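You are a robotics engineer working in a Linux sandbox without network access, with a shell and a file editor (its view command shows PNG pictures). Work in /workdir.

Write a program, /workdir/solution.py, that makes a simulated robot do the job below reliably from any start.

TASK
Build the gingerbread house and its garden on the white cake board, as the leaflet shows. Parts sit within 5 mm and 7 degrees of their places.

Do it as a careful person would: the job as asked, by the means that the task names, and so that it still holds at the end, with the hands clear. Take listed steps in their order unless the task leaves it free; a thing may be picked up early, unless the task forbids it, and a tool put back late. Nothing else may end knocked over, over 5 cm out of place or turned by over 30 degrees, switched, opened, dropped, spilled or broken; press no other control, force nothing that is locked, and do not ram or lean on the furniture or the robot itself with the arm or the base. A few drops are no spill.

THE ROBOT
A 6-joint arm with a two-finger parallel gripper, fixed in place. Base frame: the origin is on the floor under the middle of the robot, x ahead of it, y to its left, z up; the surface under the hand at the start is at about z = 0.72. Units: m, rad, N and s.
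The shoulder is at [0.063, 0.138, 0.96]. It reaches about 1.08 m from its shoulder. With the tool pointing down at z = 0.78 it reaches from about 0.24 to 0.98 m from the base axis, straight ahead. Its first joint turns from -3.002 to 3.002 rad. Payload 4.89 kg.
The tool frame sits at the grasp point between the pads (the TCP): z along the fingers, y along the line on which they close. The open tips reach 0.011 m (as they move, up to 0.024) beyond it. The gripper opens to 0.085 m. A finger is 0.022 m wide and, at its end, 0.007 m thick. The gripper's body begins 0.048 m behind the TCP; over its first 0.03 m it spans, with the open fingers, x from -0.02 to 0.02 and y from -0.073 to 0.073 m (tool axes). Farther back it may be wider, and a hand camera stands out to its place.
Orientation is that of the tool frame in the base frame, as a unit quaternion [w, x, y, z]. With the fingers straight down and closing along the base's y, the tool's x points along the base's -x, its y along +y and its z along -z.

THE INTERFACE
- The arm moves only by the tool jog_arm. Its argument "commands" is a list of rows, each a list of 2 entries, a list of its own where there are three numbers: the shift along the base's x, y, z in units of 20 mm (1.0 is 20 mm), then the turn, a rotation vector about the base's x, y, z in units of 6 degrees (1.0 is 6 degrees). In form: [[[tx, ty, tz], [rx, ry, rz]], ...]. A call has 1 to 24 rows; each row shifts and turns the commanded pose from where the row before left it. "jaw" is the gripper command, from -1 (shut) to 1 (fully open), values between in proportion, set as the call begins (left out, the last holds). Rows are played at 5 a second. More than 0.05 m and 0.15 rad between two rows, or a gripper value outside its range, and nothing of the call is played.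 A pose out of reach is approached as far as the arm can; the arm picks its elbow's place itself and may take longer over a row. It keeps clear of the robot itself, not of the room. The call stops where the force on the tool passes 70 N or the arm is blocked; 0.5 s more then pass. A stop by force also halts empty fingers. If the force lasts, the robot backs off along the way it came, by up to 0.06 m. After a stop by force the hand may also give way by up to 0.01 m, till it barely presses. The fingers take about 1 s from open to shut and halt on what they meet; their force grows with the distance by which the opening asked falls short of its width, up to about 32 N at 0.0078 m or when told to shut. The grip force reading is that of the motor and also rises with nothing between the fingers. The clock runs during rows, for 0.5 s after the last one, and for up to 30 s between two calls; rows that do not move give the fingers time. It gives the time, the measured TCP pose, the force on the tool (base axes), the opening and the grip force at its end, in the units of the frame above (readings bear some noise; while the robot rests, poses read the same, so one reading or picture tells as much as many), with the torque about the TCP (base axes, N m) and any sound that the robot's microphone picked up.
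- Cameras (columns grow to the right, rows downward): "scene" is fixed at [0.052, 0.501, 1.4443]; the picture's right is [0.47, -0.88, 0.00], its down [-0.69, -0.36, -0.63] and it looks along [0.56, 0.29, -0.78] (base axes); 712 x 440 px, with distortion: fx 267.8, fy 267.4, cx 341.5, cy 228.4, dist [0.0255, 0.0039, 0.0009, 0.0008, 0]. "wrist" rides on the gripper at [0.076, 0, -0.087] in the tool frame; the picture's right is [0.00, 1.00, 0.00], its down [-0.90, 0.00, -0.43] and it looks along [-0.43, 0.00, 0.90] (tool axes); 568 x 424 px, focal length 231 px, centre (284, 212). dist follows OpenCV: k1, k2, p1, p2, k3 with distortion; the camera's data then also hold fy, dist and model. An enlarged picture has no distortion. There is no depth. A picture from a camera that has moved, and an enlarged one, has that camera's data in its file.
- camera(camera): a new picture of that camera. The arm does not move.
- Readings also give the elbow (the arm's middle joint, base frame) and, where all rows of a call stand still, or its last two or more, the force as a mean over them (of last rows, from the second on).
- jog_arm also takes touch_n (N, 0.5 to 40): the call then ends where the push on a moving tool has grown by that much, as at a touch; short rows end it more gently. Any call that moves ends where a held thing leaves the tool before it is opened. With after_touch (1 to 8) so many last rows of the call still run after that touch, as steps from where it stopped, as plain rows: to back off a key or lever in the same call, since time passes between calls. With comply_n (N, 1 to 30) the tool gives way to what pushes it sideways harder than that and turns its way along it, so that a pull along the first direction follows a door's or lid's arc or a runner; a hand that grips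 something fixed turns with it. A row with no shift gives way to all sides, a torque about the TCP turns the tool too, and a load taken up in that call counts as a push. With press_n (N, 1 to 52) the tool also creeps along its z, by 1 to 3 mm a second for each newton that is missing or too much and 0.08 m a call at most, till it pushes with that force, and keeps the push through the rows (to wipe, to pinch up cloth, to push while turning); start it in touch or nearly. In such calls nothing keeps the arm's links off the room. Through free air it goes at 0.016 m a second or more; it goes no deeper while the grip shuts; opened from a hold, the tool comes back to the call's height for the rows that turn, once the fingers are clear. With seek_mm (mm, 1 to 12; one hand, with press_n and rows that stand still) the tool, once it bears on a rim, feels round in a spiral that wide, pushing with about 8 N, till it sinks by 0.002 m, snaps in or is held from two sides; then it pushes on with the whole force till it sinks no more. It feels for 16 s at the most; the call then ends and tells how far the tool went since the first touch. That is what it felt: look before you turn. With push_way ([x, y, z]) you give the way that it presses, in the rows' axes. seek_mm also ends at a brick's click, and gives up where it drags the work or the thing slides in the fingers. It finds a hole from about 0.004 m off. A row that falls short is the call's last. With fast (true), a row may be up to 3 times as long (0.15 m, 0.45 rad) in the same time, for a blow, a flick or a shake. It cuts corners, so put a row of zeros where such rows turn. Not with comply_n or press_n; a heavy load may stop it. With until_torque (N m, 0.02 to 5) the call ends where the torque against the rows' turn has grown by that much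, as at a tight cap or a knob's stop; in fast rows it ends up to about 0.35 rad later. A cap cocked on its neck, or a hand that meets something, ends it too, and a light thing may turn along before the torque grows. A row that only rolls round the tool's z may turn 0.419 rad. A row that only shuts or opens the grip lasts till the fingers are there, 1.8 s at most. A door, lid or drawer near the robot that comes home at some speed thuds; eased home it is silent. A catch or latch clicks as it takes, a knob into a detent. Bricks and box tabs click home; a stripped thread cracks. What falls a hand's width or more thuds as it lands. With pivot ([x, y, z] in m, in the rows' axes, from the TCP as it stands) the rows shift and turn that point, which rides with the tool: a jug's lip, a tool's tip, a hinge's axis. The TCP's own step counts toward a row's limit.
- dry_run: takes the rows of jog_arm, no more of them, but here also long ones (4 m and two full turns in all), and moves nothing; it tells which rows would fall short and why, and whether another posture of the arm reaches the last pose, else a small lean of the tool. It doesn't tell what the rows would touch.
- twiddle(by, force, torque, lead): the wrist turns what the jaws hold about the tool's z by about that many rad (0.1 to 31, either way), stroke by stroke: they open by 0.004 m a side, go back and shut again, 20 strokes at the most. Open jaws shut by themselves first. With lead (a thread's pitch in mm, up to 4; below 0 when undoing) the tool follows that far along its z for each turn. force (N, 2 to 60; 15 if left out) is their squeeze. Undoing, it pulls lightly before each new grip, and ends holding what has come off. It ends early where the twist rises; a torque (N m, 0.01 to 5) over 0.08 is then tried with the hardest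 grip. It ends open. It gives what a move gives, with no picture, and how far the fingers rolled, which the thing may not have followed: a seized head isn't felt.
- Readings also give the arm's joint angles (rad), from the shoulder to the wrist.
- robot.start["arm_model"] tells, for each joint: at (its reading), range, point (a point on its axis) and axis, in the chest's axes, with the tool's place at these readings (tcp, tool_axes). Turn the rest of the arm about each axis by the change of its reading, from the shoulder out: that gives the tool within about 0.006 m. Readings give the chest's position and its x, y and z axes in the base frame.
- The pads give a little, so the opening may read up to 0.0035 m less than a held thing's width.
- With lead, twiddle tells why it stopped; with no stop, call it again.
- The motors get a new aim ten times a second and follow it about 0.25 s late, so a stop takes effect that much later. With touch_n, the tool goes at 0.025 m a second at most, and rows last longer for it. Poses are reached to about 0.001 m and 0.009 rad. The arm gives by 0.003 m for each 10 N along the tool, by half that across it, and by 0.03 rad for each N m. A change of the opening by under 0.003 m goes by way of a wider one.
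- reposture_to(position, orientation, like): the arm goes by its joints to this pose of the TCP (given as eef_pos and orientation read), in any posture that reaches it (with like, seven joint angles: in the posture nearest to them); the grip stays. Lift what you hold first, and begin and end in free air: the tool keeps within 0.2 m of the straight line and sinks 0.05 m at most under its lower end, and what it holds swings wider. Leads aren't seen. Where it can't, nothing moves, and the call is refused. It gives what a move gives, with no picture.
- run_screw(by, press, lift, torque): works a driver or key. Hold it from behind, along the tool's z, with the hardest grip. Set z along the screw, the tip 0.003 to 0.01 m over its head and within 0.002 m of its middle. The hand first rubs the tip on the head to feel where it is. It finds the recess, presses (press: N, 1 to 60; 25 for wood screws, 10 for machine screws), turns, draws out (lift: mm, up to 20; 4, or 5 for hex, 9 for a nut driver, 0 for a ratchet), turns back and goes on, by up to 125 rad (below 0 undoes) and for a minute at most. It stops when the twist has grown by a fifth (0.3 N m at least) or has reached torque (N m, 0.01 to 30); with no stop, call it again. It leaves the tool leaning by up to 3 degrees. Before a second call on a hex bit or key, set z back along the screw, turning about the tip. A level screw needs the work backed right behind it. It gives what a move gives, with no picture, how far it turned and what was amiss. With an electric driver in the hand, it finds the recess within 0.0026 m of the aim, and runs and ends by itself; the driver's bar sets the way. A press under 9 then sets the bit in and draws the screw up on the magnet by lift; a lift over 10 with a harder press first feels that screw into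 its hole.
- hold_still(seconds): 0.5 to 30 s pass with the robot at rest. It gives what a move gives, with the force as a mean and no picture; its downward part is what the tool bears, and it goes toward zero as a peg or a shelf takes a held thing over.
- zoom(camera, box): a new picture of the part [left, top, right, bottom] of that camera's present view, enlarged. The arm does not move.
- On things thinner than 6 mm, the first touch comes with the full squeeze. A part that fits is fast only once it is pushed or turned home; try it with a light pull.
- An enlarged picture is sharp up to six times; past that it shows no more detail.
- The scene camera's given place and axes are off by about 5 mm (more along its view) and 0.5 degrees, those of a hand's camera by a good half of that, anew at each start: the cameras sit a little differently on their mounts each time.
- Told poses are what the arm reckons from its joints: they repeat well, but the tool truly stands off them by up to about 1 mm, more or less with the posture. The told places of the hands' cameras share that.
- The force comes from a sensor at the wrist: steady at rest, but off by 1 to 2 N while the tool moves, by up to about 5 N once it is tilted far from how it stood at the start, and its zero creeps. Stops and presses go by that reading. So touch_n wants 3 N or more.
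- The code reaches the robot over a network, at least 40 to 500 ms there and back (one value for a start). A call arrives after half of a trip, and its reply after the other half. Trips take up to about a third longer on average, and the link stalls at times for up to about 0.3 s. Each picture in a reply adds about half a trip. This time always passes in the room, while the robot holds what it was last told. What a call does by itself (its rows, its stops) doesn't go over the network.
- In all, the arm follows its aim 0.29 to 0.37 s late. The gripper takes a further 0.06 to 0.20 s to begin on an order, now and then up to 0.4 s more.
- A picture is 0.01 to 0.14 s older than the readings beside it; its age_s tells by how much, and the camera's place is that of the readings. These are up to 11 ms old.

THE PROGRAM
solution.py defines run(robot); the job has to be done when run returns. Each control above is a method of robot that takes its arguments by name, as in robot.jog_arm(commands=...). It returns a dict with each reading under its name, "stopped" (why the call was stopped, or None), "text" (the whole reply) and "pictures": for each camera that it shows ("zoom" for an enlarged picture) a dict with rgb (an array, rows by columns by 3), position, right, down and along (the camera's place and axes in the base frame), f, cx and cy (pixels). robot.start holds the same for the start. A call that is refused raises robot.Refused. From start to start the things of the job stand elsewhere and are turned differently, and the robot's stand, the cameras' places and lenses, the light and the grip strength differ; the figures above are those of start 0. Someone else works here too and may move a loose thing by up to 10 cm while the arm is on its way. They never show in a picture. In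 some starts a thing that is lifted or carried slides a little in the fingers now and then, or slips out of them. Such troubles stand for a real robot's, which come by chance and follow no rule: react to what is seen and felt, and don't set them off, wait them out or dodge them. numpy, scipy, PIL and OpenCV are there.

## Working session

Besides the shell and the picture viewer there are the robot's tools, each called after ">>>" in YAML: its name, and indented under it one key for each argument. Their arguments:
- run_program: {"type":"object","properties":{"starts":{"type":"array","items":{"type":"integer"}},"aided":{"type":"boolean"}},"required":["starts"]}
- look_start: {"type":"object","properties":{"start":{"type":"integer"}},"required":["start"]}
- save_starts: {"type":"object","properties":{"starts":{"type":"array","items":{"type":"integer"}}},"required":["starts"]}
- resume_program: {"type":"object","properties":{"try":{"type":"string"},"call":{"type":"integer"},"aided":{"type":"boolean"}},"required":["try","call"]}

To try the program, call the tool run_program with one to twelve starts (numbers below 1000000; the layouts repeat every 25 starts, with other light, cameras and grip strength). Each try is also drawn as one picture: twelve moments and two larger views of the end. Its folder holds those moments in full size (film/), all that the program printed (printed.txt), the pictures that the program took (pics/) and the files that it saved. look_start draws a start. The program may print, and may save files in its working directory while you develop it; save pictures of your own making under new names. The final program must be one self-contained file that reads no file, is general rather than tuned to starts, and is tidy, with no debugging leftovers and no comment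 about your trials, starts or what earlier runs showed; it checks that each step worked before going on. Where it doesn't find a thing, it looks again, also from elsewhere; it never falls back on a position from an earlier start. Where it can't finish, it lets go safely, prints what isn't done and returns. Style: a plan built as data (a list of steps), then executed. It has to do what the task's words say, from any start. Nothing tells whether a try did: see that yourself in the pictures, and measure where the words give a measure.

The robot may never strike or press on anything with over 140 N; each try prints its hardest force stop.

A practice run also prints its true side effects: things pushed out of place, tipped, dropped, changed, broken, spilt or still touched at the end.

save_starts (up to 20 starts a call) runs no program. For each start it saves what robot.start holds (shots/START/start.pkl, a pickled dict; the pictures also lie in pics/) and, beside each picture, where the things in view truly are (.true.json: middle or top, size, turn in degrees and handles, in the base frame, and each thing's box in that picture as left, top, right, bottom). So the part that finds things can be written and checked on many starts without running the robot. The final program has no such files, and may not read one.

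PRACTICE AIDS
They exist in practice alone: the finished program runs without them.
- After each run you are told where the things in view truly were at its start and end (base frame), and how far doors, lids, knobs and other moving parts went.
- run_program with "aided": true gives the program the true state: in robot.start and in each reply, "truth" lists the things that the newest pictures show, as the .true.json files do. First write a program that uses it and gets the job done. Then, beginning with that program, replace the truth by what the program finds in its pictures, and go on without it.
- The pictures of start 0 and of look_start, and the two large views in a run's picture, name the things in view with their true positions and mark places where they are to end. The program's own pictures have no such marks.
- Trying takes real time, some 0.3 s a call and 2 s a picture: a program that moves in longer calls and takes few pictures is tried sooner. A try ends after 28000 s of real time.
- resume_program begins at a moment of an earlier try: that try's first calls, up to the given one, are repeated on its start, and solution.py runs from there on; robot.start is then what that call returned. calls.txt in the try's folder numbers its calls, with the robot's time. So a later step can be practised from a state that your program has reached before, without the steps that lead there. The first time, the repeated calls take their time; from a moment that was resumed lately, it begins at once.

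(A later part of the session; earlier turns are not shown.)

```bash
cd /workdir; cat src/d_arm.py src/e_scene.py src/g_look.py
```

```text
# ---------------------------------------------------------------- moving

def step_between(start, end):
    """The shift and the turn from one pose to another, in the base's axes."""
    return np.r_[end[:3, 3] - start[:3, 3], Rotation.from_matrix(end[:3, :3] @ start[:3, :3].T).as_rotvec()]


def stepped(pose, step):
    return frame(turn(*step[3:])[:3, :3] @ pose[:3, :3], pose[:3, 3] + step[:3])


def line(start, end, stride=0.04, twist=0.12):
    """Poses on the straight way, the start left out."""
    step = step_between(start, end)
    count = int(max(np.linalg.norm(step[:3]) / stride, np.linalg.norm(step[3:]) / twist) * 0.999) + 1
    return [stepped(start, step * k / count) for k in range(1, count + 1)]


def sweep(start, end, stride=0.04, twist=0.12):
    """Poses on the way that turns all joints evenly, the start left out."""
    first, last = joints_for(start), joints_for(end)
    if first is None or last is None:
        return line(start, end, stride, twist)
    count = len(line(start, end, stride, twist))
    while True:
        poses = [skeleton(joints)[0] for joints in np.linspace(first, last, count + 1)]
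        steps = np.array([step_between(a, b) for a, b in zip(poses, poses[1:])])
        over = max(np.linalg.norm(steps[:, :3], axis=1).max() / stride, np.linalg.norm(steps[:, 3:], axis=1).max() / twist)
        if over <= 1:
            return poses[1:]
        count = int(count * over) + 1


class Arm:
    """The robot, with the pose that it was last told to take (aim) and its last readings."""

    def __init__(self, robot):
        self.robot, self.lens = robot, Lens()
        self.note(robot.start)
        self.aim = self.pose

    def note(self, reply):
        w, x, y, z = reply["orientation"]
        self.pose = frame(Rotation.from_quat([x, y, z, w]).as_matrix(), reply["eef_pos"])
        self.opening, self.squeeze, self.reply = reply["opening"], reply["finger_force"], reply
        self.force, self.stopped = np.array(reply.get("mean force", reply["contact_force"])), reply["stopped"]
        self.crash = "crash" in reply["text"]

    def follow(self, poses, **options):
        """Goes through the poses; returns why it stopped short, or None."""
        for first in range(0, len(poses), 24):
            way = [self.aim] + poses[first:first + 24]
            steps = [step_between(a, b) for a, b in zip(way, way[1:])]
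            rows = [[(step[:3] / 0.02).tolist(), (step[3:] / (6 * DEG)).tolist()] for step in steps]
            self.note(self.robot.jog_arm(commands=rows, **options))
            if self.stopped:
                self.aim = self.nearest_on(way) if "row's line" in self.stopped else self.pose
                return self.stopped
            self.aim = way[-1]
        return None

    def nearest_on(self, way):
        poses = [pose for a, b in zip(way, way[1:]) for pose in [a] + line(a, b, 0.1 * MM)]
        return min(poses, key=lambda pose: np.linalg.norm(pose[:3, 3] - self.pose[:3, 3]))

    def go(self, pose, stride=0.04, twist=0.12, **options):
        return self.follow(line(self.aim, pose, stride, twist), **options)

    def trim(self):
        """At rest in free air: takes up a part of what lies between the aim and the measured pose."""
        self.aim = stepped(self.aim, 0.3 * step_between(self.aim, self.pose))

    def grip(self, opening):
        self.follow([self.aim], jaw=jaw_for(opening))

    def ready(self, opening):
        """Opens the empty fingers from fully shut: only then do they go on to an asked opening without scatter."""
        self.grip(0)
        self.grip(opening)

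    def picture(self, points=None, margin=1.15):
        """A picture, enlarged so that it just holds those points."""
        if points is None:
            picture = self.robot.camera(camera="wrist")["pictures"]["wrist"]
        else:
            seen = carry(inverse(self.pose @ self.lens.mount @ self.lens.seat), points)
            pixels = np.clip(WIDE_SIZE / 2 + WIDE_FOCAL * seen[:, :2] / np.maximum(seen[:, 2:], 0.01), 0, WIDE_SIZE)
            half = WIDE_SIZE / 2 * np.clip((np.ptp(pixels, axis=0) / WIDE_SIZE).max() * margin, 1 / 6, 0.999)
            middle = np.clip((pixels.min(0) + pixels.max(0)) / 2, half + 0.01, WIDE_SIZE - half - 0.01)
            picture = self.robot.zoom(camera="wrist", box=np.r_[middle - half, middle + half].tolist())["pictures"]["zoom"]
        view = View(picture, self.lens, self.opening)
        self.lens.note_mount(inverse(self.pose) @ view.told)
        self.pose = view.tool
        return view


def jaw_for(opening):
    return float(np.clip(2 * opening / FULL_OPENING - 1, -1, 1))


def looking(target, distance, bearing, dip):
    """The tool's pose at which the camera looks at a point, along that bearing and so far below the horizon."""
    along = np.cos(dip) * level(bearing) - np.sin(dip) * UP
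    right = level(bearing + np.pi / 2)
    return frame(np.column_stack([right, np.cross(along, right), along]), target - distance * along) @ inverse(CAMERA)


# ---------------------------------------------------------------- what stands on the table

TABLE_TOP = 0.72


@dataclass(eq=False)
class Thing:
    shape: Shape
    pose: np.ndarray
    state: str = "loose"    # or "placed", "broken"

    @property
    def middle(self):
        return carry(self.pose, self.shape.body)

    @property
    def corners(self):
        return carry(self.pose, self.shape.corners)

    @property
    def upright(self):
        return self.pose[2, 2] > 0.9

    def gaps_to(self, other):
        return cKDTree(carry(other.pose, other.shape.cloud)).query(carry(self.pose, self.shape.sketch))[0]

    def squared(self):
        """The same thing; a round one that lies is spun so that its y is level."""
        if self.shape.round and not self.upright:
            self.pose = self.pose @ turn(0, 0, heading(self.pose[2, :2]))
        return self


def slab_gaps(thing, points):
    """How far points are from the box round a thing's first solid."""
    corners = thing.shape.solids[0].points
    beyond = abs(carry(inverse(thing.pose), points) - thing.shape.body) - np.ptp(corners, axis=0) / 2
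    return np.linalg.norm(np.maximum(beyond, 0), axis=-1) + np.minimum(beyond.max(-1), 0)


class Scene:
    """The table's height, the wall at its end, the boards and the leaflet (furniture), and the parts.

    Things that have not been found yet may stand up to clutter above the table.
    """

    def __init__(self):
        self.top, self.clutter, self.wall, self.furniture, self.parts = TABLE_TOP, LEAFLET.high, None, {}, []

    @property
    def board(self):
        return self.furniture[BOARD].pose

    @property
    def table(self):
        """A pose on the table under the cake board, with x along the row of boards and y away from the robot."""
        ahead = heading(self.board[:3, 3] - AXIS)
        if MAT in self.furniture:
            ahead += wrapped(4 * (heading(self.furniture[MAT].pose[:3, 1]) - ahead)) / 4
        return shift(*self.board[:2, 3], self.top) @ turn(0, 0, ahead - np.pi / 2)

    def missing(self, shape):
        return KIT[shape] - sum(part.shape is shape for part in self.parts)

    def loose(self, shape):
        return [part for part in self.parts if part.shape is shape and part.state == "loose"]

    def admits(self, thing):
        """Whether such a part is missing, and no other is known to be where it is."""
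        return self.missing(thing.shape) and all((thing.gaps_to(part) < 4 * MM).mean() < 0.25 for part in self.parts)

    def move_board(self, pose):
        for part in self.parts:
            if part.state == "placed":
                part.pose = pose @ inverse(self.board) @ part.pose
        self.furniture[BOARD] = Thing(BOARD, pose)

    def ground(self, points):
        """The height above the table of the surface under each point."""
        heights = np.zeros(np.shape(points)[:-1])
        for shape, thing in self.furniture.items():
            if shape is not LEAFLET:
                size = np.ptp(shape.solids[0].points, axis=0)
                over = (abs(carry(inverse(thing.pose), points)[..., :2]) < size[:2] / 2).all(-1)
                heights = np.where(over, size[2], heights)
        return heights

    def hidden(self, view, but=None):
        """A mask of what the hand, the leaflet and the known parts cover; for one part, of what may mask it."""
        front, alike, margin = view.blank(), view.blank(), np.ones((5, 5), np.uint8)
        for thing in (thing for thing in self.parts if thing is not but):
            outline = view.silhouette(thing.shape.solids, thing.pose)
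            front |= outline & in_front(view, thing, but) if but and outline.any() else outline
            if but and thing.shape.colour == but.shape.colour:
                alike |= outline
        mask = cv2.dilate(front, margin) * COVERED | cv2.dilate(alike, margin) * ALIKE | view.hand
        leaflet = self.furniture.get(LEAFLET)
        if leaflet and not (but and carry(inverse(leaflet.pose), but.middle)[1] < 0):
            mask |= view.silhouette(LEAFLET.solids, leaflet.pose)
        return mask


def in_front(view, thing, other):
    """A mask that holds the pixels at which a thing is nearer to the camera than another."""
    own, others = (carry(inverse(view.pose) @ each.pose, each.shape.cloud) for each in (thing, other))
    pixels, mask = view.pixels(own), view.blank()
    beside = cKDTree(view.pixels(others)).query(pixels, 8)[1]
    radius = int(2.5 * MM * view.scale(thing.middle)) + 1
    for pixel in np.clip(pixels[own[:, 2] < others[beside, 2].min(1) + 2 * MM], -4000, 4000).astype(int):
        cv2.circle(mask, tuple(pixel), radius, 1, -1)
    return mask


class Obstacles:
    """Measures how much room the robot has among the things of a scene."""

    def __init__(self, scene, but=None):
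        self.scene = scene
        clouds = [carry(part.pose, part.shape.cloud) for part in scene.parts if part is not but]
        clouds += [carry(thing.pose, cloud) for thing in scene.furniture.values() for cloud in thing.shape.clouds[1:]]
        self.tree = cKDTree(np.vstack(clouds + [np.zeros((1, 3))]))

    def gaps(self, points, limit=0.1):
        gaps = self.tree.query(points, distance_upper_bound=limit)[0]
        gaps = np.minimum(gaps, points[:, 2] - self.scene.top)
        for thing in self.scene.furniture.values():
            gaps = np.minimum(gaps, slab_gaps(thing, points) - (8 * MM if thing.shape is LEAFLET else 0))
        if self.scene.wall is not None:
            gaps = np.minimum(gaps, -carry(inverse(self.scene.wall), points)[:, 0] - 5 * MM)
        return gaps

    def masked(self, thing, eye):
        """How much of a thing other things hide from an eye, from 0 to 1."""
        points = carry(thing.pose, thing.shape.sketch[:24])
        points = points[self.gaps(points, 0.01) > 3 * MM]
        rays = points[:, None] + unit(eye - points)[:, None] * np.arange(0.005, 0.15, 0.004)[:, None]
        return (self.gaps(rays.reshape(-1, 3), 0.01) < 2.5 * MM).reshape(rays.shape[:2]).any(1).sum() / max(len(points), 1)

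    def room(self, tool, opening, load=None, floor=0.0):
        """The least gap round the robot at a pose, with a load (points in the tool's frame); -1 out of reach.

        All that is lower than floor above the table counts as taken.
        """
        joints = joints_for(tool)
        if joints is None:
            return -1.0
        hand, chain = hand_balls(round(opening, 3)), skeleton(joints)[1]
        if load is not None:
            hand = np.vstack([hand, np.c_[load, np.zeros(len(load))]])
        centres, small = carry(tool, hand[:, :3]), hand[:, 3] < 15 * MM
        forearm = np.linspace(chain[1], chain[2], 9)
        links = np.vstack([forearm, np.linspace(chain[2], chain[3], 4), np.linspace(chain[3], chain[4], 3)])
        itself = np.linalg.norm(centres[~small, None] - forearm, axis=2).min(1) - hand[~small, 3] - 0.045
        column = np.linalg.norm(np.vstack([centres, chain[3:]])[:, :2] - AXIS[:2], axis=1) - 0.2
        return min((self.gaps(centres[small], 0.04) - hand[small, 3]).min(), itself.min(), column.min(),
                   (self.gaps(centres[~small]) - hand[~small, 3]).min(), self.gaps(links).min() - 0.06,
                   (centres[:, 2] - hand[:, 3]).min() - self.scene.top - max(floor, self.scene.clutter))

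    def clear(self, poses, opening, load=None, margin=0.0, floor=0.0):
        return all(self.room(pose, opening, load, floor) > margin for pose in poses[::5] + poses)

    def lift_to_clear(self, shape, pose):
        """How far a part has to be raised from a pose to stand free of everything."""
        points = carry(pose, shape.cloud)
        lifts = np.arange(0.15, -MM, -MM)
        return next((lift for lift in lifts if self.gaps(points + lift * UP, 0.01).min() < 1.5 * MM), 0.0)

    def route(self, start, end, opening, load=None):
        """Poses that lead from start to end well clear of everything, over the top if need be; or None."""
        low = min(self.room(start, opening, load), self.room(end, opening, load), 0.014) - 2 * MM
        near = np.linalg.norm(step_between(start, end) / slack_of(130, 40)) < 1
        if near and low > 4 * MM and self.clear(line(start, end, 0.01), opening, load, low):
            return line(start, end, 0.025)
        for height in np.arange(0.12, 0.42, 0.03):
            up, over = (raised(pose, self.scene.top + height) for pose in (start, end))
            if (self.clear(sweep(up, over, 0.015, 0.08), opening, load, 0.012, 0.07)
                    and self.clear(line(start, up, 0.01) + line(over, end, 0.01), opening, load, min(low, 4 * MM))):
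                return ((line(start, up, 0.025) if up is not start else []) + sweep(up, over)
                        + (line(over, end, 0.025) if over is not end else []))
        return None


def raised(pose, height):
    """The pose lifted to a height, and drawn in as far as the arm's reach then demands."""
    if pose[2, 3] >= height:
        return pose
    inward = -level(heading(pose[:3, 3] - AXIS))
    options = [moved(pose, (height - pose[2, 3]) * UP + 0.02 * k * inward) for k in range(12)]
    return next((option for option in options if joints_for(option) is not None), options[0])


# ---------------------------------------------------------------- looking round

def disc(middle, radius):
    return middle + np.c_[circle(radius, corners=8), np.zeros(8)]


class Surveyor:
    """Moves the hand about and keeps the scene up to date."""

    def __init__(self, robot):
        self.arm, self.scene = Arm(robot), Scene()
        self.fixed_camera, self.sweeps_left = robot.start["pictures"]["scene"], 4

    def travel(self, pose, load=None):
        route = Obstacles(self.scene).route(self.arm.aim, pose, self.arm.opening, load)
        if route is None:
            raise Trouble("no free way")
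        if self.arm.follow(route):
            raise Trouble(self.arm.stopped)
        self.arm.trim()

    def look(self, point, radius=None, distance=0.4, bearing=None, dip=60 * DEG, thing=None):
        """A view of a point, enlarged to hold that radius: as nearly from the asked side as room and sight allow."""
        bearing = heading(point - AXIS) if bearing is None else bearing
        obstacles, others, options = Obstacles(self.scene), Obstacles(self.scene, thing), []
        for aside, steeper, farther in product((0, 20, -20, 45, -45, 75, -75, 110, -110), (0, -12, 12, 24), (1, 1.2, 1.5)):
            pose = looking(point, distance * farther, bearing + aside * DEG, dip + steeper * DEG)
            cost = abs(aside) / 45 + abs(steeper) / 15 + (farther - 1) * 4
            if thing and joints_for(pose) is not None:
                cost += 6 * others.masked(thing, carry(pose, CAMERA[:3, 3]))
                cost += 3 * thing.shape.flat * thing.upright * (1 - abs(level(bearing + aside * DEG) @ thing.pose[:3, 1]))
            options.append((cost, pose))
        for _, pose in sorted(options, key=lambda option: option[0]):
            if (min(obstacles.room(pose, opening, floor=0.05) for opening in (FULL_OPENING, self.arm.opening)) > 0.02
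                    and obstacles.route(self.arm.aim, pose, self.arm.opening)):
                self.travel(pose)
                if self.arm.opening < FULL_OPENING - 5 * MM:
                    self.arm.grip(FULL_OPENING)
                if radius is None:
                    return self.arm.picture()
                return self.arm.picture(np.vstack([disc(point, radius), thing.corners if thing else point]))
        raise Trouble("no place to look from")

    def looks(self, *requests):
        """The views for those of the requests (arguments of look) that can be had."""
        views = []
        for request in requests:
            with suppress(Trouble):
                views.append(self.look(*request))
        return views

    def first_sight_of_board(self):
        """Wide views, beginning where the fixed camera points, until one shows the cake board."""
        eye, along = np.array(self.fixed_camera["position"]), np.array(self.fixed_camera["along"])
        facing = heading(self.arm.pose[:3, 3] - AXIS)
        facing += np.clip(wrapped(heading(eye + along * (TABLE_TOP - eye[2]) / along[2] - AXIS) - facing), -30 * DEG, 30 * DEG)
        for aside, reach in ((0, 0.6), (20, 0.6), (-20, 0.6), (0, 0.75), (45, 0.6), (-35, 0.6), (75, 0.6)):
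            point = AXIS + reach * level(facing + aside * DEG) + (TABLE_TOP + BOARD_THICK) * UP
            views = self.looks((point, None, 0.55, None, 65 * DEG))
            found = views and find_board(views, point, 0.5, np.arange(0, 360, 4) * DEG)
            if found:
                return found.pose
        raise Trouble("the cake board is not in sight")

    def survey(self):
        """Finds the cake board, calibrates the camera on it, and finds the furniture and the parts."""
        scene, lens = self.scene, self.arm.lens
        scene.move_board(self.first_sight_of_board())
        middle = scene.board[:3, 3]
        ahead = heading(middle - AXIS)
        behind = frame(origin=middle) @ turn(0, 0, ahead - np.pi / 2)
        wide = self.looks(*[(carry(behind, (x, 0.16, 0)), None, 0.61, ahead, 52 * DEG) for x in (-0.2, 0, 0.2)])
        scene.move_board(fit_board(scene.board, wide, slack_of(5, (0.1, 0.1, 3)), (3, 1.5, 1)).pose)
        self.furnish(wide)
        scene.clutter = TRAY_THICK + GABLE.high + 0.01
        close = self.looks(*[(middle, 0.14, 0.28, ahead + aside * DEG, dip * DEG)
                             for aside, dip in ((60, 50), (30, 80), (0, 48), (-30, 80), (-60, 50))])
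        sightings = {view: self.sight_board(view) for view in close}
        sightings = {view: found.pose for view, found in sightings.items() if found}
        if len(sightings) < 3:
            raise Trouble("the cake board does not show well enough")
        board = calibrate(lens, sightings)
        scene.move_board(frame(origin=board[:3, 3]) @ turn(0, 0, heading(board[:3, 0])))
        scene.top = board[2, 3] - BOARD_THICK
        self.furnish(wide)
        for x, bearing in ((-0.25, 10), (0.25, -10), (0, 0)):
            if len(scene.furniture) < 4 or scene.wall is None:
                wide += self.looks((carry(behind, (x, 0.05, 0)), 0.33, 0.52, ahead + bearing * DEG, 65 * DEG))
                self.furnish(wide)
        self.find_parts()
        scene.clutter = 0.0

    def sight_board(self, view):
        """The cake board in one view, even if it has been moved; or None."""
        hidden = {view: self.scene.hidden(view)}
        found = fit_board(self.scene.board, [view], slack_of(4, (0.3, 0.3, 1)), (5, 3, 1.5, 0.7), hidden)
        if found.good(0.55, 25):
            return found
        return find_board([view], self.scene.board[:3, 3], 0.13, np.arange(0, 360, 3) * DEG)

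    def furnish(self, views):
        """Finds the leaflet, the two parts boards and the wall in wide views."""
        scene = self.scene
        self.arm.lens.white = white_of(scene.board, views)
        scene.furniture = {BOARD: scene.furniture[BOARD]}
        hidden = {view: view.silhouette(BOARD.solids, scene.board, view.hand.copy()) for view in views}
        for shape in (LEAFLET, MAT, RACK):
            thing = find_leaflet(scene, views) if shape is LEAFLET else find_tray(shape, scene, views, hidden)
            if thing:
                scene.furniture[shape] = thing
                for view in views:
                    view.silhouette(shape.solids, thing.pose, hidden[view])
        scene.wall = find_wall(scene, views, hidden) if MAT in scene.furniture else None

    def find_parts(self):
        scene, table = self.scene, self.scene.table
        ahead = heading(table[:3, 1])
        stations = [(-0.3, 0.0, 25, 52), (-0.3, 0.0, -12, 50), (0.0, -0.06, 0, 68), (0.25, -0.04, -10, 62),
                    (0.42, -0.04, -35, 62), (0.44, 0.2, -20, 56), (0.2, 0.2, 5, 60)]
        views = self.looks(*[(carry(table, (x, y, 0.02)), 0.2, 0.43, ahead + aside * DEG, dip * DEG) for x, y, aside, dip in stations])
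        self.hunt(search(scene, views, table @ shift(0.05, 0.07, 0), (0.6, 0.36), 3 * MM, 0.6), KIT)

    def hunt(self, leads, shapes):
        """Looks closely at the leads, and then all over the table, till no part of those shapes is missing."""
        scene, tried = self.scene, []
        table = carry(scene.table, [(x, y, 0) for y in (-0.12, 0.06, 0.24) for x in (0.48, 0.3, 0.12, -0.06, -0.24, -0.42)])
        queue = [(point, 0.08) for point in leads[:6]] + [(point, 0.14) for point in table if self.sweeps_left > 0]
        while queue and any(scene.missing(shape) for shape in shapes):
            point, radius = queue.pop(0)
            self.sweeps_left -= (radius > 0.1) / len(table)
            if radius < 0.1 and any(np.linalg.norm(point - other) < 0.03 for other in tried):
                continue
            tried += [point] * (radius < 0.1)
            queue = [(lead, 0.08) for lead in self.search_round(point, radius)[:2] if len(tried) < 14] + queue

    def search_round(self, point, radius):
        """Looks at a spot from two sides for missing parts; returns the doubtful finds."""
        point, ahead = np.r_[point[:2], self.scene.top + 0.02], heading(point - AXIS)
        views = self.looks(*[(point, radius, 0.16 + 1.2 * radius, ahead + aside * DEG, 55 * DEG) for aside in (30, -30)])
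        return search(self.scene, views, patch_at(point, self.scene.top), (radius + 0.08,) * 2, 2.5 * MM, 0.52)

    def sight(self, thing, slack, least):
        """Looks at a part from one side, if need be from two more; returns the best fit."""
        ahead, fits = heading(thing.middle - AXIS), []
        for aside, dip in ((0, 50), (55, 62), (-55, 62)):
            view = self.look(thing.middle, thing.shape.radius + 0.035, 0.19 + thing.shape.radius / 2,
                             ahead + aside * DEG, dip * DEG, thing)
            fits.append(refit(self.scene, thing, [view], slack, (5, 3, 1.5, 0.6)))
            if fits[-1].merit > least or fits[-1].sought > 20 and fits[-1].fill < 0.3:
                break
        return max(fits, key=lambda found: found.merit + 0.1 * found.fill), view
```

>>> run_program:
  starts: [550,551,552,553,554,558,559,562]

```text
start 550: the program ran to its end; ended at 693 s after 298 calls; force stops 0; side effects: none; picture: runs/023_start550/film.png
truly, at the start (base frame, m): slotted cake board middle [0.48, 0.476, 0.729], turned -43.0 degrees; gingerbread gable middle [0.235, 0.709, 0.781], turned -45.0 degrees; gingerbread wall middle [0.172, 0.665, 0.759], turned -45.0 degrees; gingerbread roof middle [0.622, 0.259, 0.738], turned -45.0 degrees; gingerbread fence middle [0.13, 0.615, 0.751], turned -45.0 degrees; tree biscuit foot middle [0.333, 0.609, 0.762], turned -45.0 degrees; tree biscuit tip middle [0.672, 0.365, 0.766], turned -45.0 degrees; pink lollipop middle [0.837, 0.357, 0.727], turned -18.0 degrees; gingerbread gable middle [0.288, 0.762, 0.781], turned -45.0 degrees; gingerbread wall middle [0.257, 0.58, 0.759], turned -45.0 degrees; gingerbread roof middle [0.702, 0.18, 0.738], turned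 -45.0 degrees; gingerbread fence middle [0.208, 0.537, 0.751], turned -45.0 degrees; tree biscuit foot middle [0.387, 0.662, 0.762], turned -45.0 degrees; tree biscuit tip middle [0.73, 0.307, 0.766], turned -45.0 degrees; pink lollipop middle [0.812, 0.093, 0.727], turned -56.0 degrees; gingerbread chimney middle [0.879, 0.298, 0.741], turned 143.0 degrees
truly, at the end (base frame, m): slotted cake board middle [0.48, 0.476, 0.729], turned -43.0 degrees; gingerbread gable middle [0.533, 0.533, 0.777], turned 138.0 degrees; gingerbread roof middle [0.478, 0.525, 0.813], turned 138.0 degrees; gingerbread fence middle [0.13, 0.616, 0.751], turned -45.0 degrees; tree biscuit foot middle [0.334, 0.61, 0.762], turned -45.0 degrees; tree biscuit tip middle [0.672, 0.365, 0.766], turned -45.0 degrees; pink lollipop middle [0.554, 0.596, 0.727], turned -90.0 degrees; gingerbread gable middle [0.475, 0.47, 0.777], turned 138.0 degrees; gingerbread roof middle [0.53, 0.477, 0.813], turned 138.0 degrees; gingerbread fence middle [0.208, 0.538, 0.751], turned -45.0 degrees; tree biscuit foot middle [0.387, 0.663, 0.763], turned -45.0 degrees; pink lollipop middle [0.529, 0.673, 0.751], turned 135.0 degrees; gingerbread chimney middle [0.504, 0.502, 0.848], turned 138.0 degrees; red gumdrop middle [0.959, 0.139, 0.73], turned -47.0 degrees; leaflet middle [0.605, 0.723, 0.853], turned -45.0 degrees; cream biscuit board middle [0.247, 0.655, 0.729], turned -45.0 degrees
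ABORT left lollipop: no part for it can be found and reached

start 551: the program ran to its end; ended at 518 s after 237 calls; force stops 0; side effects: none; picture: runs/023_start551/film.png
truly, at the start (base frame, m): slotted cake board middle [0.431, 0.495, 0.729], turned -45.0 degrees; gingerbread gable middle [0.203, 0.748, 0.781], turned -46.0 degrees; gingerbread wall middle [0.14, 0.706, 0.759], turned -46.0 degrees; gingerbread roof middle [0.571, 0.317, 0.738], turned -60.0 degrees; gingerbread fence middle [0.096, 0.658, 0.751], turned -46.0 degrees; tree biscuit foot middle [0.3, 0.647, 0.762], turned -46.0 degrees; tree biscuit tip middle [0.636, 0.41, 0.766], turned -45.0 degrees; pink lollipop middle [0.567, 0.053, 0.72], turned 152.0 degrees; gingerbread gable middle [0.257, 0.8, 0.781], turned -46.0 degrees; gingerbread wall middle [0.222, 0.619, 0.759], turned -46.0 degrees; gingerbread roof middle [0.799, 0.161, 0.734], turned 22.0 degrees; gingerbread fence middle [0.172, 0.578, 0.751], turned -46.0 degrees; tree biscuit foot middle [0.354, 0.699, 0.762], turned -46.0 degrees; tree biscuit tip middle [0.694, 0.352, 0.766], turned -45.0 degrees; pink lollipop middle [0.825, 0.276, 0.727], turned -23.0 degrees; gingerbread chimney middle [0.742, 0.034, 0.741], turned -16.0 degrees
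truly, at the end (base frame, m): slotted cake board middle [0.431, 0.495, 0.729], turned -45.0 degrees; gingerbread gable middle [0.487, 0.55, 0.777], turned 135.0 degrees; gingerbread roof middle [0.431, 0.545, 0.813], turned -45.0 degrees; gingerbread fence middle [0.096, 0.658, 0.751], turned -46.0 degrees; tree biscuit foot middle [0.299, 0.647, 0.762], turned -46.0 degrees; tree biscuit tip middle [0.636, 0.41, 0.766], turned -45.0 degrees; pink lollipop middle [0.405, 0.627, 0.761], turned 161.0 degrees; gingerbread gable middle [0.425, 0.489, 0.777], turned 135.0 degrees; gingerbread roof middle [0.48, 0.494, 0.813], turned -45.0 degrees; gingerbread fence middle [0.172, 0.578, 0.751], turned -46.0 degrees; tree biscuit foot middle [0.354, 0.698, 0.763], turned -46.0 degrees; tree biscuit tip middle [0.694, 0.352, 0.766], turned -45.0 degrees; pink lollipop middle [0.825, 0.276, 0.727], turned -23.0 degrees; gingerbread chimney middle [0.456, 0.519, 0.848], turned -45.0 degrees; red gumdrop middle [0.597, 0.181, 0.739], turned -49.0 degrees; yellow gumdrop middle [0.737, 0.106, 0.73], turned -44.0 degrees
ABORT right lollipop: no part for it can be found and reached

start 552: the program ran to its end; ended at 1175 s after 619 calls; force stops 0; side effects: gb tip1 is still touched; picture: runs/023_start552/film.png
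truly, at the start (base frame, m): slotted cake board middle [0.405, 0.479, 0.729], turned -50.0 degrees; gingerbread gable middle [0.146, 0.732, 0.781], turned -39.0 degrees; gingerbread wall middle [0.089, 0.682, 0.759], turned -39.0 degrees; gingerbread roof middle [0.551, 0.269, 0.738], turned -45.0 degrees; gingerbread fence middle [0.052, 0.628, 0.751], turned -39.0 degrees; tree biscuit foot middle [0.255, 0.644, 0.762], turned -39.0 degrees; tree biscuit tip middle [0.601, 0.375, 0.766], turned -45.0 degrees; pink lollipop middle [0.539, 0.082, 0.732], turned -160.0 degrees; gingerbread gable middle [0.193, 0.79, 0.781], turned -39.0 degrees; gingerbread wall middle [0.183, 0.606, 0.759], turned -39.0 degrees; gingerbread roof middle [0.771, 0.324, 0.735], turned -100.0 degrees; gingerbread fence middle [0.138, 0.559, 0.751], turned -39.0 degrees; tree biscuit foot middle [0.302, 0.703, 0.762], turned -39.0 degrees; tree biscuit tip middle [0.659, 0.317, 0.766], turned -45.0 degrees; pink lollipop middle [0.695, 0.408, 0.727], turned -22.0 degrees; gingerbread chimney middle [0.749, 0.08, 0.741], turned -45.0 degrees
truly, at the end (base frame, m): slotted cake board middle [0.404, 0.477, 0.729], turned -50.0 degrees; gingerbread gable middle [0.466, 0.529, 0.778], turned -50.0 degrees; gingerbread roof middle [0.408, 0.527, 0.813], turned 130.0 degrees; gingerbread fence middle [0.052, 0.628, 0.751], turned -39.0 degrees; tree biscuit foot middle [0.313, 0.539, 0.759], turned -50.0 degrees; tree biscuit tip middle [0.584, 0.331, 0.735], turned 85.0 degrees; pink lollipop middle [0.391, 0.613, 0.761], turned 121.0 degrees; gingerbread gable middle [0.398, 0.472, 0.777], turned -49.0 degrees; gingerbread wall middle [0.4, 0.536, 0.755], turned -139.0 degrees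; gingerbread roof middle [0.454, 0.473, 0.813], turned 131.0 degrees; gingerbread fence middle [0.138, 0.559, 0.751], turned -39.0 degrees; tree biscuit foot middle [0.45, 0.377, 0.759], turned 130.0 degrees; tree biscuit tip middle [0.657, 0.314, 0.791], turned -44.0 degrees; pink lollipop middle [0.531, 0.44, 0.761], turned 175.0 degrees; gingerbread chimney middle [0.431, 0.5, 0.848], turned 130.0 degrees; red gumdrop middle [0.369, 0.299, 0.73], turned -151.0 degrees
ABORT left tree tip: no part for it can be found and reached

start 553: the program ran to its end; ended at 853 s after 453 calls; force stops 0; side effects: none; picture: runs/023_start553/film.png
truly, at the start (base frame, m): slotted cake board middle [0.537, 0.53, 0.729], turned -45.0 degrees; gingerbread gable middle [0.317, 0.79, 0.781], turned -48.0 degrees; gingerbread wall middle [0.252, 0.75, 0.759], turned -48.0 degrees; gingerbread roof middle [0.602, 0.281, 0.738], turned 25.0 degrees; gingerbread fence middle [0.207, 0.703, 0.751], turned -48.0 degrees; tree biscuit foot middle [0.41, 0.686, 0.762], turned -48.0 degrees; tree biscuit tip middle [0.742, 0.445, 0.766], turned -45.0 degrees; pink lollipop middle [0.729, 0.235, 0.736], turned 48.0 degrees; gingerbread gable middle [0.373, 0.84, 0.781], turned -48.0 degrees; gingerbread wall middle [0.332, 0.66, 0.759], turned -48.0 degrees; gingerbread roof middle [1.052, 0.345, 0.729], turned 27.0 degrees; gingerbread fence middle [0.28, 0.621, 0.751], turned -48.0 degrees; tree biscuit foot middle [0.466, 0.736, 0.762], turned -48.0 degrees; tree biscuit tip middle [0.8, 0.387, 0.766], turned -45.0 degrees; pink lollipop middle [0.829, 0.444, 0.731], turned 118.0 degrees; gingerbread chimney middle [0.912, 0.137, 0.741], turned -61.0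 degrees
truly, at the end (base frame, m): slotted cake board middle [0.537, 0.53, 0.729], turned -45.0 degrees; gingerbread gable middle [0.592, 0.586, 0.777], turned 135.0 degrees; gingerbread roof middle [0.537, 0.581, 0.813], turned 135.0 degrees; gingerbread fence middle [0.207, 0.703, 0.751], turned -48.0 degrees; tree biscuit foot middle [0.442, 0.584, 0.759], turned -45.0 degrees; tree biscuit tip middle [0.745, 0.443, 0.766], turned -44.0 degrees; pink lollipop middle [0.511, 0.662, 0.761], turned -35.0 degrees; gingerbread gable middle [0.531, 0.525, 0.777], turned 135.0 degrees; gingerbread wall middle [0.529, 0.588, 0.755], turned -135.0 degrees; gingerbread roof middle [0.587, 0.53, 0.813], turned -45.0 degrees; gingerbread fence middle [0.28, 0.621, 0.751], turned -48.0 degrees; tree biscuit foot middle [0.591, 0.434, 0.759], turned 135.0 degrees; tree biscuit tip middle [0.8, 0.387, 0.766], turned -45.0 degrees; pink lollipop middle [0.67, 0.507, 0.761], turned 145.0 degrees; gingerbread chimney middle [0.632, 0.473, 0.755], turned -49.0 degrees; red gumdrop middle [0.849, 0.205, 0.729], turned -136.0 degrees
ABORT left tree tip: its part was not under the hand

start 554: the program ran to its end; ended at 801 s after 399 calls; force stops 0; side effects: none; picture: runs/023_start554/film.png
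truly, at the start (base frame, m): slotted cake board middle [0.537, 0.53, 0.729], turned -45.0 degrees; gingerbread gable middle [0.311, 0.787, 0.781], turned -49.0 degrees; gingerbread wall middle [0.246, 0.748, 0.759], turned -49.0 degrees; gingerbread roof middle [0.682, 0.356, 0.738], turned 153.0 degrees; gingerbread fence middle [0.201, 0.701, 0.751], turned -49.0 degrees; tree biscuit foot middle [0.403, 0.682, 0.762], turned -49.0 degrees; tree biscuit tip middle [0.742, 0.445, 0.766], turned -45.0 degrees; pink lollipop middle [0.746, 0.149, 0.732], turned 30.0 degrees; gingerbread gable middle [0.368, 0.836, 0.781], turned -49.0 degrees; gingerbread wall middle [0.325, 0.657, 0.759], turned -49.0 degrees; gingerbread roof middle [0.855, 0.197, 0.736], turned -138.0 degrees; gingerbread fence middle [0.273, 0.618, 0.751], turned -49.0 degrees; tree biscuit foot middle [0.46, 0.731, 0.762], turned -49.0 degrees; tree biscuit tip middle [0.8, 0.387, 0.766], turned -45.0 degrees; pink lollipop middle [0.728, 0.066, 0.727], turned 58.0 degrees; red gumdrop middle [0.76, 0.278, 0.739], turned -5.0 degrees
truly, at the end (base frame, m): slotted cake board middle [0.537, 0.53, 0.729], turned -45.0 degrees; gingerbread gable middle [0.593, 0.585, 0.777], turned 135.0 degrees; gingerbread wall middle [0.595, 0.522, 0.755], turned -135.0 degrees; gingerbread roof middle [0.681, 0.361, 0.738], turned 153.0 degrees; gingerbread fence middle [0.201, 0.701, 0.751], turned -49.0 degrees; tree biscuit foot middle [0.403, 0.682, 0.762], turned -49.0 degrees; tree biscuit tip middle [0.742, 0.445, 0.766], turned -45.0 degrees; pink lollipop middle [0.746, 0.149, 0.732], turned 30.0 degrees; gingerbread gable middle [0.534, 0.522, 0.784], turned 135.0 degrees; gingerbread wall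 middle [0.529, 0.588, 0.755], turned -135.0 degrees; gingerbread roof middle [0.855, 0.197, 0.736], turned -138.0 degrees; gingerbread fence middle [0.273, 0.618, 0.751], turned -49.0 degrees; tree biscuit foot middle [0.46, 0.731, 0.763], turned -49.0 degrees; tree biscuit tip middle [0.8, 0.387, 0.766], turned -45.0 degrees; pink lollipop middle [0.728, 0.066, 0.727], turned 58.0 degrees; gingerbread chimney middle [0.977, 0.319, 0.741], turned -47.0 degrees
ABORT left roof: the cake board was not where it had been

start 558: the program ran to its end; ended at 1052 s after 487 calls; force stops 0; side effects: none; picture: runs/023_start558/film.png
truly, at the start (base frame, m): slotted cake board middle [0.508, 0.597, 0.729], turned -47.0 degrees; gingerbread gable middle [0.265, 0.835, 0.781], turned -44.0 degrees; gingerbread wall middle [0.204, 0.79, 0.759], turned -44.0 degrees; gingerbread roof middle [0.61, 0.368, 0.738], turned 138.0 degrees; gingerbread fence middle [0.162, 0.739, 0.751], turned -44.0 degrees; tree biscuit foot middle [0.366, 0.738, 0.762], turned -44.0 degrees; tree biscuit tip middle [0.707, 0.481, 0.766], turned -45.0 degrees; pink lollipop middle [0.919, 0.4, 0.727], turned -55.0 degrees; gingerbread gable middle [0.317, 0.889, 0.781], turned -44.0 degrees; gingerbread wall middle [0.29, 0.707, 0.759], turned -44.0 degrees; gingerbread roof middle [0.758, 0.304, 0.738], turned 63.0 degrees; gingerbread fence middle [0.242, 0.663, 0.751], turned -44.0 degrees; tree biscuit foot middle [0.418, 0.792, 0.762], turned -44.0 degrees; tree biscuit tip middle [0.765, 0.423, 0.766], turned -45.0 degrees; pink lollipop middle [0.863, 0.26, 0.727], turned 40.0 degrees; gingerbread chimney middle [0.859, 0.427, 0.731], turned -42.0 degrees
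truly, at the end (base frame, m): slotted cake board middle [0.507, 0.597, 0.729], turned -47.0 degrees; gingerbread gable middle [0.567, 0.651, 0.778], turned 133.0 degrees; gingerbread roof middle [0.508, 0.645, 0.813], turned -48.0 degrees; gingerbread fence middle [0.162, 0.739, 0.751], turned -44.0 degrees; tree biscuit foot middle [0.366, 0.738, 0.762], turned -44.0 degrees; tree biscuit tip middle [0.707, 0.481, 0.766], turned -45.0 degrees; pink lollipop middle [0.919, 0.4, 0.727], turned -55.0 degrees; gingerbread gable middle [0.499, 0.589, 0.778], turned 133.0 degrees; gingerbread wall middle [0.501, 0.655, 0.755], turned -138.0 degrees; gingerbread roof middle [0.557, 0.591, 0.816], turned -48.0 degrees; gingerbread fence middle [0.242, 0.663, 0.751], turned -44.0 degrees; tree biscuit foot middle [0.418, 0.792, 0.763], turned -44.0 degrees; tree biscuit tip middle [0.765, 0.423, 0.766], turned -45.0 degrees; pink lollipop middle [0.863, 0.26, 0.727], turned 40.0 degrees; gingerbread chimney middle [0.86, 0.424, 0.731], turned -42.0 degrees; red gumdrop middle [0.922, 0.264, 0.73], turned 98.0 degrees
ABORT chimney: its part would not go into its place

start 559: the program ran to its end; ended at 678 s after 367 calls; force stops 0; side effects: none; picture: runs/023_start559/film.png
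truly, at the start (base frame, m): slotted cake board middle [0.405, 0.396, 0.729], turned 131.0 degrees; gingerbread gable middle [0.19, 0.691, 0.781], turned -42.0 degrees; gingerbread wall middle [0.13, 0.644, 0.759], turned -42.0 degrees; gingerbread roof middle [0.915, 0.241, 0.729], turned 152.0 degrees; gingerbread fence middle [0.089, 0.593, 0.751], turned -42.0 degrees; tree biscuit foot middle [0.293, 0.596, 0.762], turned -42.0 degrees; tree biscuit tip middle [0.636, 0.339, 0.766], turned -45.0 degrees; pink lollipop middle [0.589, 0.003, 0.731], turned 154.0 degrees; gingerbread gable middle [0.241, 0.746, 0.781], turned -42.0 degrees; gingerbread wall middle [0.218, 0.563, 0.759], turned -42.0 degrees; gingerbread roof middle [0.645, 0.147, 0.738], turned 60.0 degrees; gingerbread fence middle [0.171, 0.519, 0.751], turned -42.0 degrees; tree biscuit foot middle [0.344, 0.651, 0.762], turned -42.0 degrees; tree biscuit tip middle [0.694, 0.281, 0.766], turned -45.0 degrees; pink lollipop middle [0.53, 0.194, 0.736], turned 28.0 degrees; gingerbread chimney middle [0.503, 0.144, 0.75], turned 116.0 degrees
truly, at the end (base frame, m): slotted cake board middle [0.404, 0.396, 0.729], turned 131.0 degrees; gingerbread gable middle [0.345, 0.346, 0.777], turned 131.0 degrees; gingerbread wall middle [0.347, 0.409, 0.755], turned -139.0 degrees; gingerbread roof middle [0.915, 0.241, 0.729], turned 152.0 degrees; tree biscuit foot middle [0.293, 0.596, 0.762], turned -42.0 degrees; tree biscuit tip middle [0.636, 0.339, 0.766], turned -45.0 degrees; pink lollipop middle [0.589, 0.003, 0.731], turned 154.0 degrees; gingerbread gable middle [0.408, 0.404, 0.784], turned 130.0 degrees; gingerbread wall middle [0.409, 0.338, 0.755], turned -139.0 degrees; gingerbread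 roof middle [0.648, 0.144, 0.738], turned 61.0 degrees; gingerbread fence middle [0.171, 0.519, 0.751], turned -42.0 degrees; tree biscuit foot middle [0.344, 0.652, 0.763], turned -42.0 degrees; tree biscuit tip middle [0.694, 0.281, 0.766], turned -45.0 degrees; pink lollipop middle [0.53, 0.194, 0.736], turned 28.0 degrees; gingerbread chimney middle [0.503, 0.144, 0.75], turned 116.0 degrees; red gumdrop middle [0.532, 0.07, 0.73], turned 76.0 degrees
ABORT left roof: the cake board was not where it had been

start 562: the program ran to its end; ended at 1039 s after 539 calls; force stops 0; side effects: none; picture: runs/023_start562/film.png
truly, at the start (base frame, m): slotted cake board middle [0.451, 0.439, 0.729], turned 27.0 degrees; gingerbread gable middle [0.233, 0.708, 0.781], turned -45.0 degrees; gingerbread wall middle [0.171, 0.665, 0.759], turned -45.0 degrees; gingerbread roof middle [0.634, 0.277, 0.738], turned -70.0 degrees; gingerbread fence middle [0.128, 0.615, 0.751], turned -45.0 degrees; tree biscuit foot middle [0.332, 0.609, 0.762], turned -45.0 degrees; tree biscuit tip middle [0.672, 0.375, 0.766], turned -45.0 degrees; pink lollipop middle [0.595, 0.116, 0.732], turned -80.0 degrees; gingerbread gable middle [0.286, 0.761, 0.781], turned -45.0 degrees; gingerbread wall middle [0.255, 0.579, 0.759], turned -45.0 degrees; gingerbread roof middle [0.701, 0.19, 0.738], turned -45.0 degrees; gingerbread fence middle [0.205, 0.537, 0.751], turned -45.0 degrees; tree biscuit foot middle [0.385, 0.661, 0.762], turned -45.0 degrees; tree biscuit tip middle [0.73, 0.317, 0.766], turned -45.0 degrees; pink lollipop middle [0.882, 0.21, 0.727], turned 169.0 degrees; gingerbread chimney middle [0.917, 0.172, 0.741], turned -103.0 degrees
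truly, at the end (base frame, m): slotted cake board middle [0.451, 0.439, 0.729], turned 27.0 degrees; gingerbread gable middle [0.416, 0.508, 0.777], turned -153.0 degrees; gingerbread roof middle [0.404, 0.453, 0.813], turned -153.0 degrees; gingerbread fence middle [0.128, 0.615, 0.751], turned -45.0 degrees; tree biscuit foot middle [0.37, 0.365, 0.759], turned -153.0 degrees; tree biscuit tip middle [0.675, 0.372, 0.766], turned -44.0 degrees; pink lollipop middle [0.317, 0.454, 0.761], turned 78.0 degrees; gingerbread gable middle [0.455, 0.432, 0.777], turned -153.0 degrees; gingerbread wall middle [0.394, 0.449, 0.755], turned -63.0 degrees; gingerbread roof middle [0.467, 0.487, 0.813], turned -153.0 degrees; gingerbread fence middle [0.205, 0.537, 0.751], turned -45.0 degrees; tree biscuit foot middle [0.559, 0.461, 0.759], turned -153.0 degrees; tree biscuit tip middle [0.73, 0.317, 0.766], turned -45.0 degrees; pink lollipop middle [0.516, 0.557, 0.761], turned -143.0 degrees; gingerbread chimney middle [0.434, 0.471, 0.848], turned 27.0 degrees; red gumdrop middle [0.826, 0.363, 0.73], turned 59.0 degrees
ABORT left tree tip: the cake board was not where it had been
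```

```bash
cd /workdir/runs; for s in 550 551; do echo == $s; awk '/STEP left lollipop/{f=1} f' 023_start$s/log.txt | cut -c1-200 | head -70; done
```

```text
== 550
STEP left lollipop c226 t465 real 594
   refit c228 lollipop merit 0.78 fill 1.00 n 65/79 moved [1.79, 1.38, 0.02] [-3.4, 3.5, -3.1]
   plan cpu 1.2 from [792.0, 80.0, 730.0] up 0.16 lean 41>40 cost 1.82 hold [17.3, -0.0, 72.3] [180.0, 40.0, -0.0] 
      c230 t475 follow 1 {'jaw': 32.0} z 825.1 F [1.2, 0.4, -0.0] open 31.9 sq 0.0 
   refit c233 lollipop merit 0.83 fill 1.00 n 124/144 moved [0.48, -0.71, -0.01] [-0.1, 0.2, 0.5]
      c235 t486 follow 7 {'touch_n': 5} z 749.2 F [1.0, -0.5, 0.9] open 31.9 sq 0.1 
      c236 t488 follow 1 {'jaw': 19.0} z 749.3 F [0.4, -0.5, 0.5] open 21.6 sq 6.8 
   load c240 share 0.80 n 64 grip pt [0.4, -0.12, 0.65] turn(tool) [0.6, -1.0, -0.6] foot(world) [1.52, 0.14, -0.74]
   board c240 share 1.00 n 12 [-0.31, -0.92, -0.1] [-0.0, -0.0, 0.1] True
      c242 t502 follow 5 {'touch_n': 4} z 815.9 F [0.8, -0.9, 1.2] open 21.6 sq 6.4 
   load c243 share 0.82 n 92 grip pt [0.1, 0.05, 0.18] turn(tool) [0.0, -0.1, -0.0] foot(world) [0.14, 0.13, -0.21]
   board c243 share 1.00 n 9 [0.18, -0.11, 0.01] [0.0, 0.0, -0.0] True
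      c245 t506 follow 14 {'touch_n': 3} z 809.5 F [0.6, -0.4, 2.4] open 21.6 sq 7.0 stopped in row 7: the force on the tool changed by as much as was asked; the commanded pos
      c246 t523 follow 3 {'press_n': 4, 'seek_mm': 2, 'push_way': [0, 0, -1]} z 803.5 F [0.5, -0.1, 4.9] open 21.6 sq 6.5 
   release: on board [-112.4, 75.9, -7.9] [-0.0, 0.2, -88.8] off [0.29, 0.89, 5.12] [0.2, -0.1, -0.0]
      c247 t524 follow 1 {'jaw': 32.0} z 802.1 F [0.2, -0.4, 2.1] open 32.4 sq 0.0 
   refit c251 lollipop merit 0.00 fill 0.00 n 2/53 moved [0.03, -0.03, -0.0] [-0.1, -0.1, -0.0]
   board c251 share 0.00 n 0 [0.0, 0.0, 0.0] [-0.0, -0.0, 0.0] True
   search_round c255 [448.0, 606.0, 786.0] 0.13 found [] leads 0
   CHECK left lollipop False 0.1 mm 0.1 deg [-111.9, 75.0, -13.0] [0.1, -0.0, -88.8]
STEP left lollipop c255 t535 real 686
   refit c257 lollipop merit 0.85 fill 1.00 n 83/93 moved [0.1, 0.99, -0.13] [-0.8, 0.7, -1.0]
   plan cpu 0.8 from [830.0, 334.0, 731.0] up 0.16 lean 41>40 cost 1.75 hold [15.0, -0.0, 74.2] [180.0, 40.0, -0.0] 
      c259 t544 follow 1 {'jaw': 32.0} z 823.7 F [0.5, -0.0, 0.4] open 31.9 sq 0.2 
   refit c262 lollipop merit 0.83 fill 1.00 n 123/144 moved [1.33, -0.02, -0.05] [-0.2, 0.1, 0.7]
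      c264 t555 follow 7 {'touch_n': 5} z 747.2 F [-0.5, -0.5, 1.8] open 31.9 sq 0.1 
      c265 t557 follow 1 {'jaw': 19.0} z 747.1 F [-0.4, -0.1, 1.6] open 21.6 sq 7.0 
   load c269 share 0.79 n 65 grip pt [0.87, -0.03, 1.05] turn(tool) [0.6, -0.6, -0.5] foot(world) [1.13, -0.12, -1.35]
   board c269 share 1.00 n 12 [-0.18, 0.05, -0.02] [-0.0, -0.0, 0.0] True
      c271 t570 follow 5 {'touch_n': 4} z 818.9 F [-0.1, 0.0, 0.8] open 21.6 sq 6.9 
   load c272 share 0.80 n 86 grip pt [0.1, 0.01, 0.16] turn(tool) [0.0, -0.1, -0.0] foot(world) [0.1, 0.08, -0.19]
   board c272 share 1.00 n 10 [-0.02, -0.11, -0.02] [-0.0, -0.0, 0.0] True
      c274 t574 follow 14 {'touch_n': 3} z 811.7 F [-0.2, 0.1, 1.7] open 21.6 sq 7.3 stopped in row 7: the force on the tool changed by as much as was asked; the commanded pos
      c275 t591 follow 3 {'press_n': 4, 'seek_mm': 2, 'push_way': [0, 0, -1]} z 806.5 F [0.4, -0.1, 4.8] open 21.6 sq 6.8 
   release: on board [-111.9, 75.1, -7.2] [-0.3, 0.3, -90.7] off [0.13, 0.03, 5.8] [0.4, -0.0, -0.0]
      c276 t593 follow 1 {'jaw': 32.0} z 805.2 F [0.6, -0.7, 1.5] open 31.6 sq 0.1 
   refit c280 lollipop merit 0.00 fill 0.00 n 3/54 moved [-0.01, -0.0, 0.0] [-0.0, 0.0, -0.0]
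   board c280 share 0.00 n 0 [0.0, 0.0, 0.0] [0.0, 0.0, -0.0] True
   search_round c284 [448.0, 606.0, 786.0] 0.13 found [] leads 1
   search_round c288 [517.0, 666.0, 733.0] 0.08 found [('lollipop', [529.0, 596.0, 731.0])] leads 1
   CHECK left lollipop False 0.0 mm 0.0 deg [-112.0, 75.0, -13.0] [-0.0, -0.0, -90.7]
STEP left lollipop c288 t610 real 785
   refit c290 lollipop merit 0.72 fill 1.00 n 71/94 moved [0.0, 0.3, 0.09] [-0.1, -0.6, -0.3]
   plan NONE cpu 18.7
   TROUBLE Trouble no part for it can be found and reached
STEP left lollipop c290 t612 real 807
   refit c292 lollipop merit 0.76 fill 1.00 n 75/94 moved [-0.09, -0.15, 0.02] [0.0, 0.3, 0.1]
   plan NONE cpu 18.8
   TROUBLE Trouble no part for it can be found and reached
STEP left lollipop c292 t633 real 843
   refit c294 lollipop merit 0.77 fill 0.99 n 77/94 moved [0.02, -0.02, 0.05] [0.1, 0.0, 0.1]
   plan NONE cpu 18.3
   TROUBLE Trouble no part for it can be found and reached
STEP left lollipop c294 t653 real 877
   refit c296 lollipop merit 0.75 fill 1.00 n 74/94 moved [-0.15, 0.09, 0.02] [0.0, 0.0, -0.1]
   plan NONE cpu 18.8
   TROUBLE Trouble no part for it can be found and reached
STEP left lollipop c296 t673 real 910
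   refit c298 lollipop merit 0.71 fill 1.00 n 71/94 moved [0.32, -0.19, 0.01] [0.1, 0.5, 0.3]
   plan NONE cpu 18.0
   TROUBLE Trouble no part for it can be found and reached
ABORT left lollipop: no part for it can be found and reached
END c298 t693 real 942
== 551
STEP left lollipop c200 t368 real 478
   refit c202 lollipop merit 0.89 fill 1.00 n 103/112 moved [-0.34, -0.32, 0.3] [-1.6, 2.4, -1.5]
   plan cpu 1.1 from [580.0, 69.0, 732.0] up 0.47 lean 32>30 cost 1.05 hold [12.1, -0.0, 76.0] [180.0, 30.0, -0.0] 
      c204 t377 follow 1 {'jaw': 32.0} z 825.6 F [-0.2, 0.5, 0.0] open 31.9 sq 0.0 
   refit c206 lollipop merit 0.82 fill 1.00 n 111/130 moved [0.72, 0.12, 0.07] [-0.3, 0.3, -0.6]
      c208 t384 follow 8 {'touch_n': 5} z 749.7 F [0.1, 0.5, -0.1] open 31.9 sq 0.0 
      c209 t385 follow 1 {'jaw': 19.0} z 749.8 F [-0.2, 0.2, -0.0] open 21.7 sq 7.5 
   load c213 share 0.76 n 56 grip pt [-0.0, 0.21, 0.15] turn(tool) [-0.3, 0.2, 0.2] foot(world) [-0.49, 0.3, -0.12]
   board c213 share 1.00 n 12 [-0.41, -0.17, -0.04] [-0.0, -0.0, 0.1] True
      c215 t398 follow 5 {'touch_n': 4} z 819.7 F [0.1, -0.4, -0.3] open 21.7 sq 7.6 
   load c216 share 0.82 n 84 grip pt [0.08, 0.07, 0.12] turn(tool) [0.2, -0.1, -0.1] foot(world) [0.19, -0.02, -0.14]
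   board c216 share 1.00 n 9 [0.02, -0.04, -0.0] [-0.0, -0.0, -0.0] True
      c218 t403 follow 14 {'touch_n': 3} z 801.2 F [-0.4, -0.3, 0.4] open 21.7 sq 7.7 stopped in row 14: the force on the tool changed by as much as was asked; the commanded po
   release: on board [-111.2, 74.2, -13.0] [0.5, -0.2, -90.3] off [0.0, -1.12, -0.01] [-0.5, -0.2, 0.0]
      c219 t404 follow 1 {'jaw': 32.0} z 801.1 F [-0.1, -0.1, -0.1] open 31.5 sq 0.2 
   refit c223 lollipop merit 0.64 fill 1.00 n 38/54 moved [0.52, -0.26, 0.16] [0.1, -0.2, -0.1]
   board c223 share 0.00 n 0 [0.0, 0.0, 0.0] [0.0, -0.0, -0.0] True
   CHECK left lollipop True 0.7 mm 0.3 deg [-111.4, 75.5, -12.8] [0.1, 0.3, -90.4]
STEP right lollipop c223 t409 real 526
   refit c225 lollipop merit 0.79 fill 1.00 n 80/96 moved [0.1, 1.16, -0.15] [-1.6, 1.1, -1.2]
   plan NONE cpu 16.3
   TROUBLE Trouble no part for it can be found and reached
STEP right lollipop c225 t414 real 548
   refit c227 lollipop merit 0.84 fill 1.00 n 84/96 moved [0.01, 0.55, -0.12] [-0.3, 0.9, -0.5]
   plan NONE cpu 16.7
   TROUBLE Trouble no part for it can be found and reached
STEP right lollipop c227 t432 real 578
   refit c229 lollipop merit 0.82 fill 1.00 n 83/96 moved [0.22, 0.02, -0.09] [0.0, 0.0, 0.1]
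   plan NONE cpu 16.3
   TROUBLE Trouble no part for it can be found and reached
STEP right lollipop c229 t450 real 608
   refit c231 lollipop merit 0.85 fill 1.00 n 85/96 moved [0.01, -0.21, -0.15] [0.4, 0.0, 0.2]
   plan NONE cpu 16.2
   TROUBLE Trouble no part for it can be found and reached
STEP right lollipop c231 t467 real 636
   refit c233 lollipop merit 0.84 fill 1.00 n 84/96 moved [0.04, 0.0, -0.13] [0.2, 0.0, 0.1]
   plan NONE cpu 14.8
   TROUBLE Trouble no part for it can be found and reached
STEP right lollipop c233 t484 real 662
   refit c235 lollipop merit 0.81 fill 1.00 n 82/96 moved [0.21, 0.23, -0.12] [-0.3, 0.2, -0.2]
   plan NONE cpu 16.1
   TROUBLE Trouble no part for it can be found and reached
STEP right lollipop c235 t501 real 688
   refit c237 lollipop merit 0.78 fill 1.00 n 79/96 moved [-0.03, -0.22, -0.12] [0.4, 0.0, 0.2]
   plan NONE cpu 16.2
   TROUBLE Trouble no part for it can be found and reached
ABORT right lollipop: no part for it can be found and reached
END c237 t518 real 718
```

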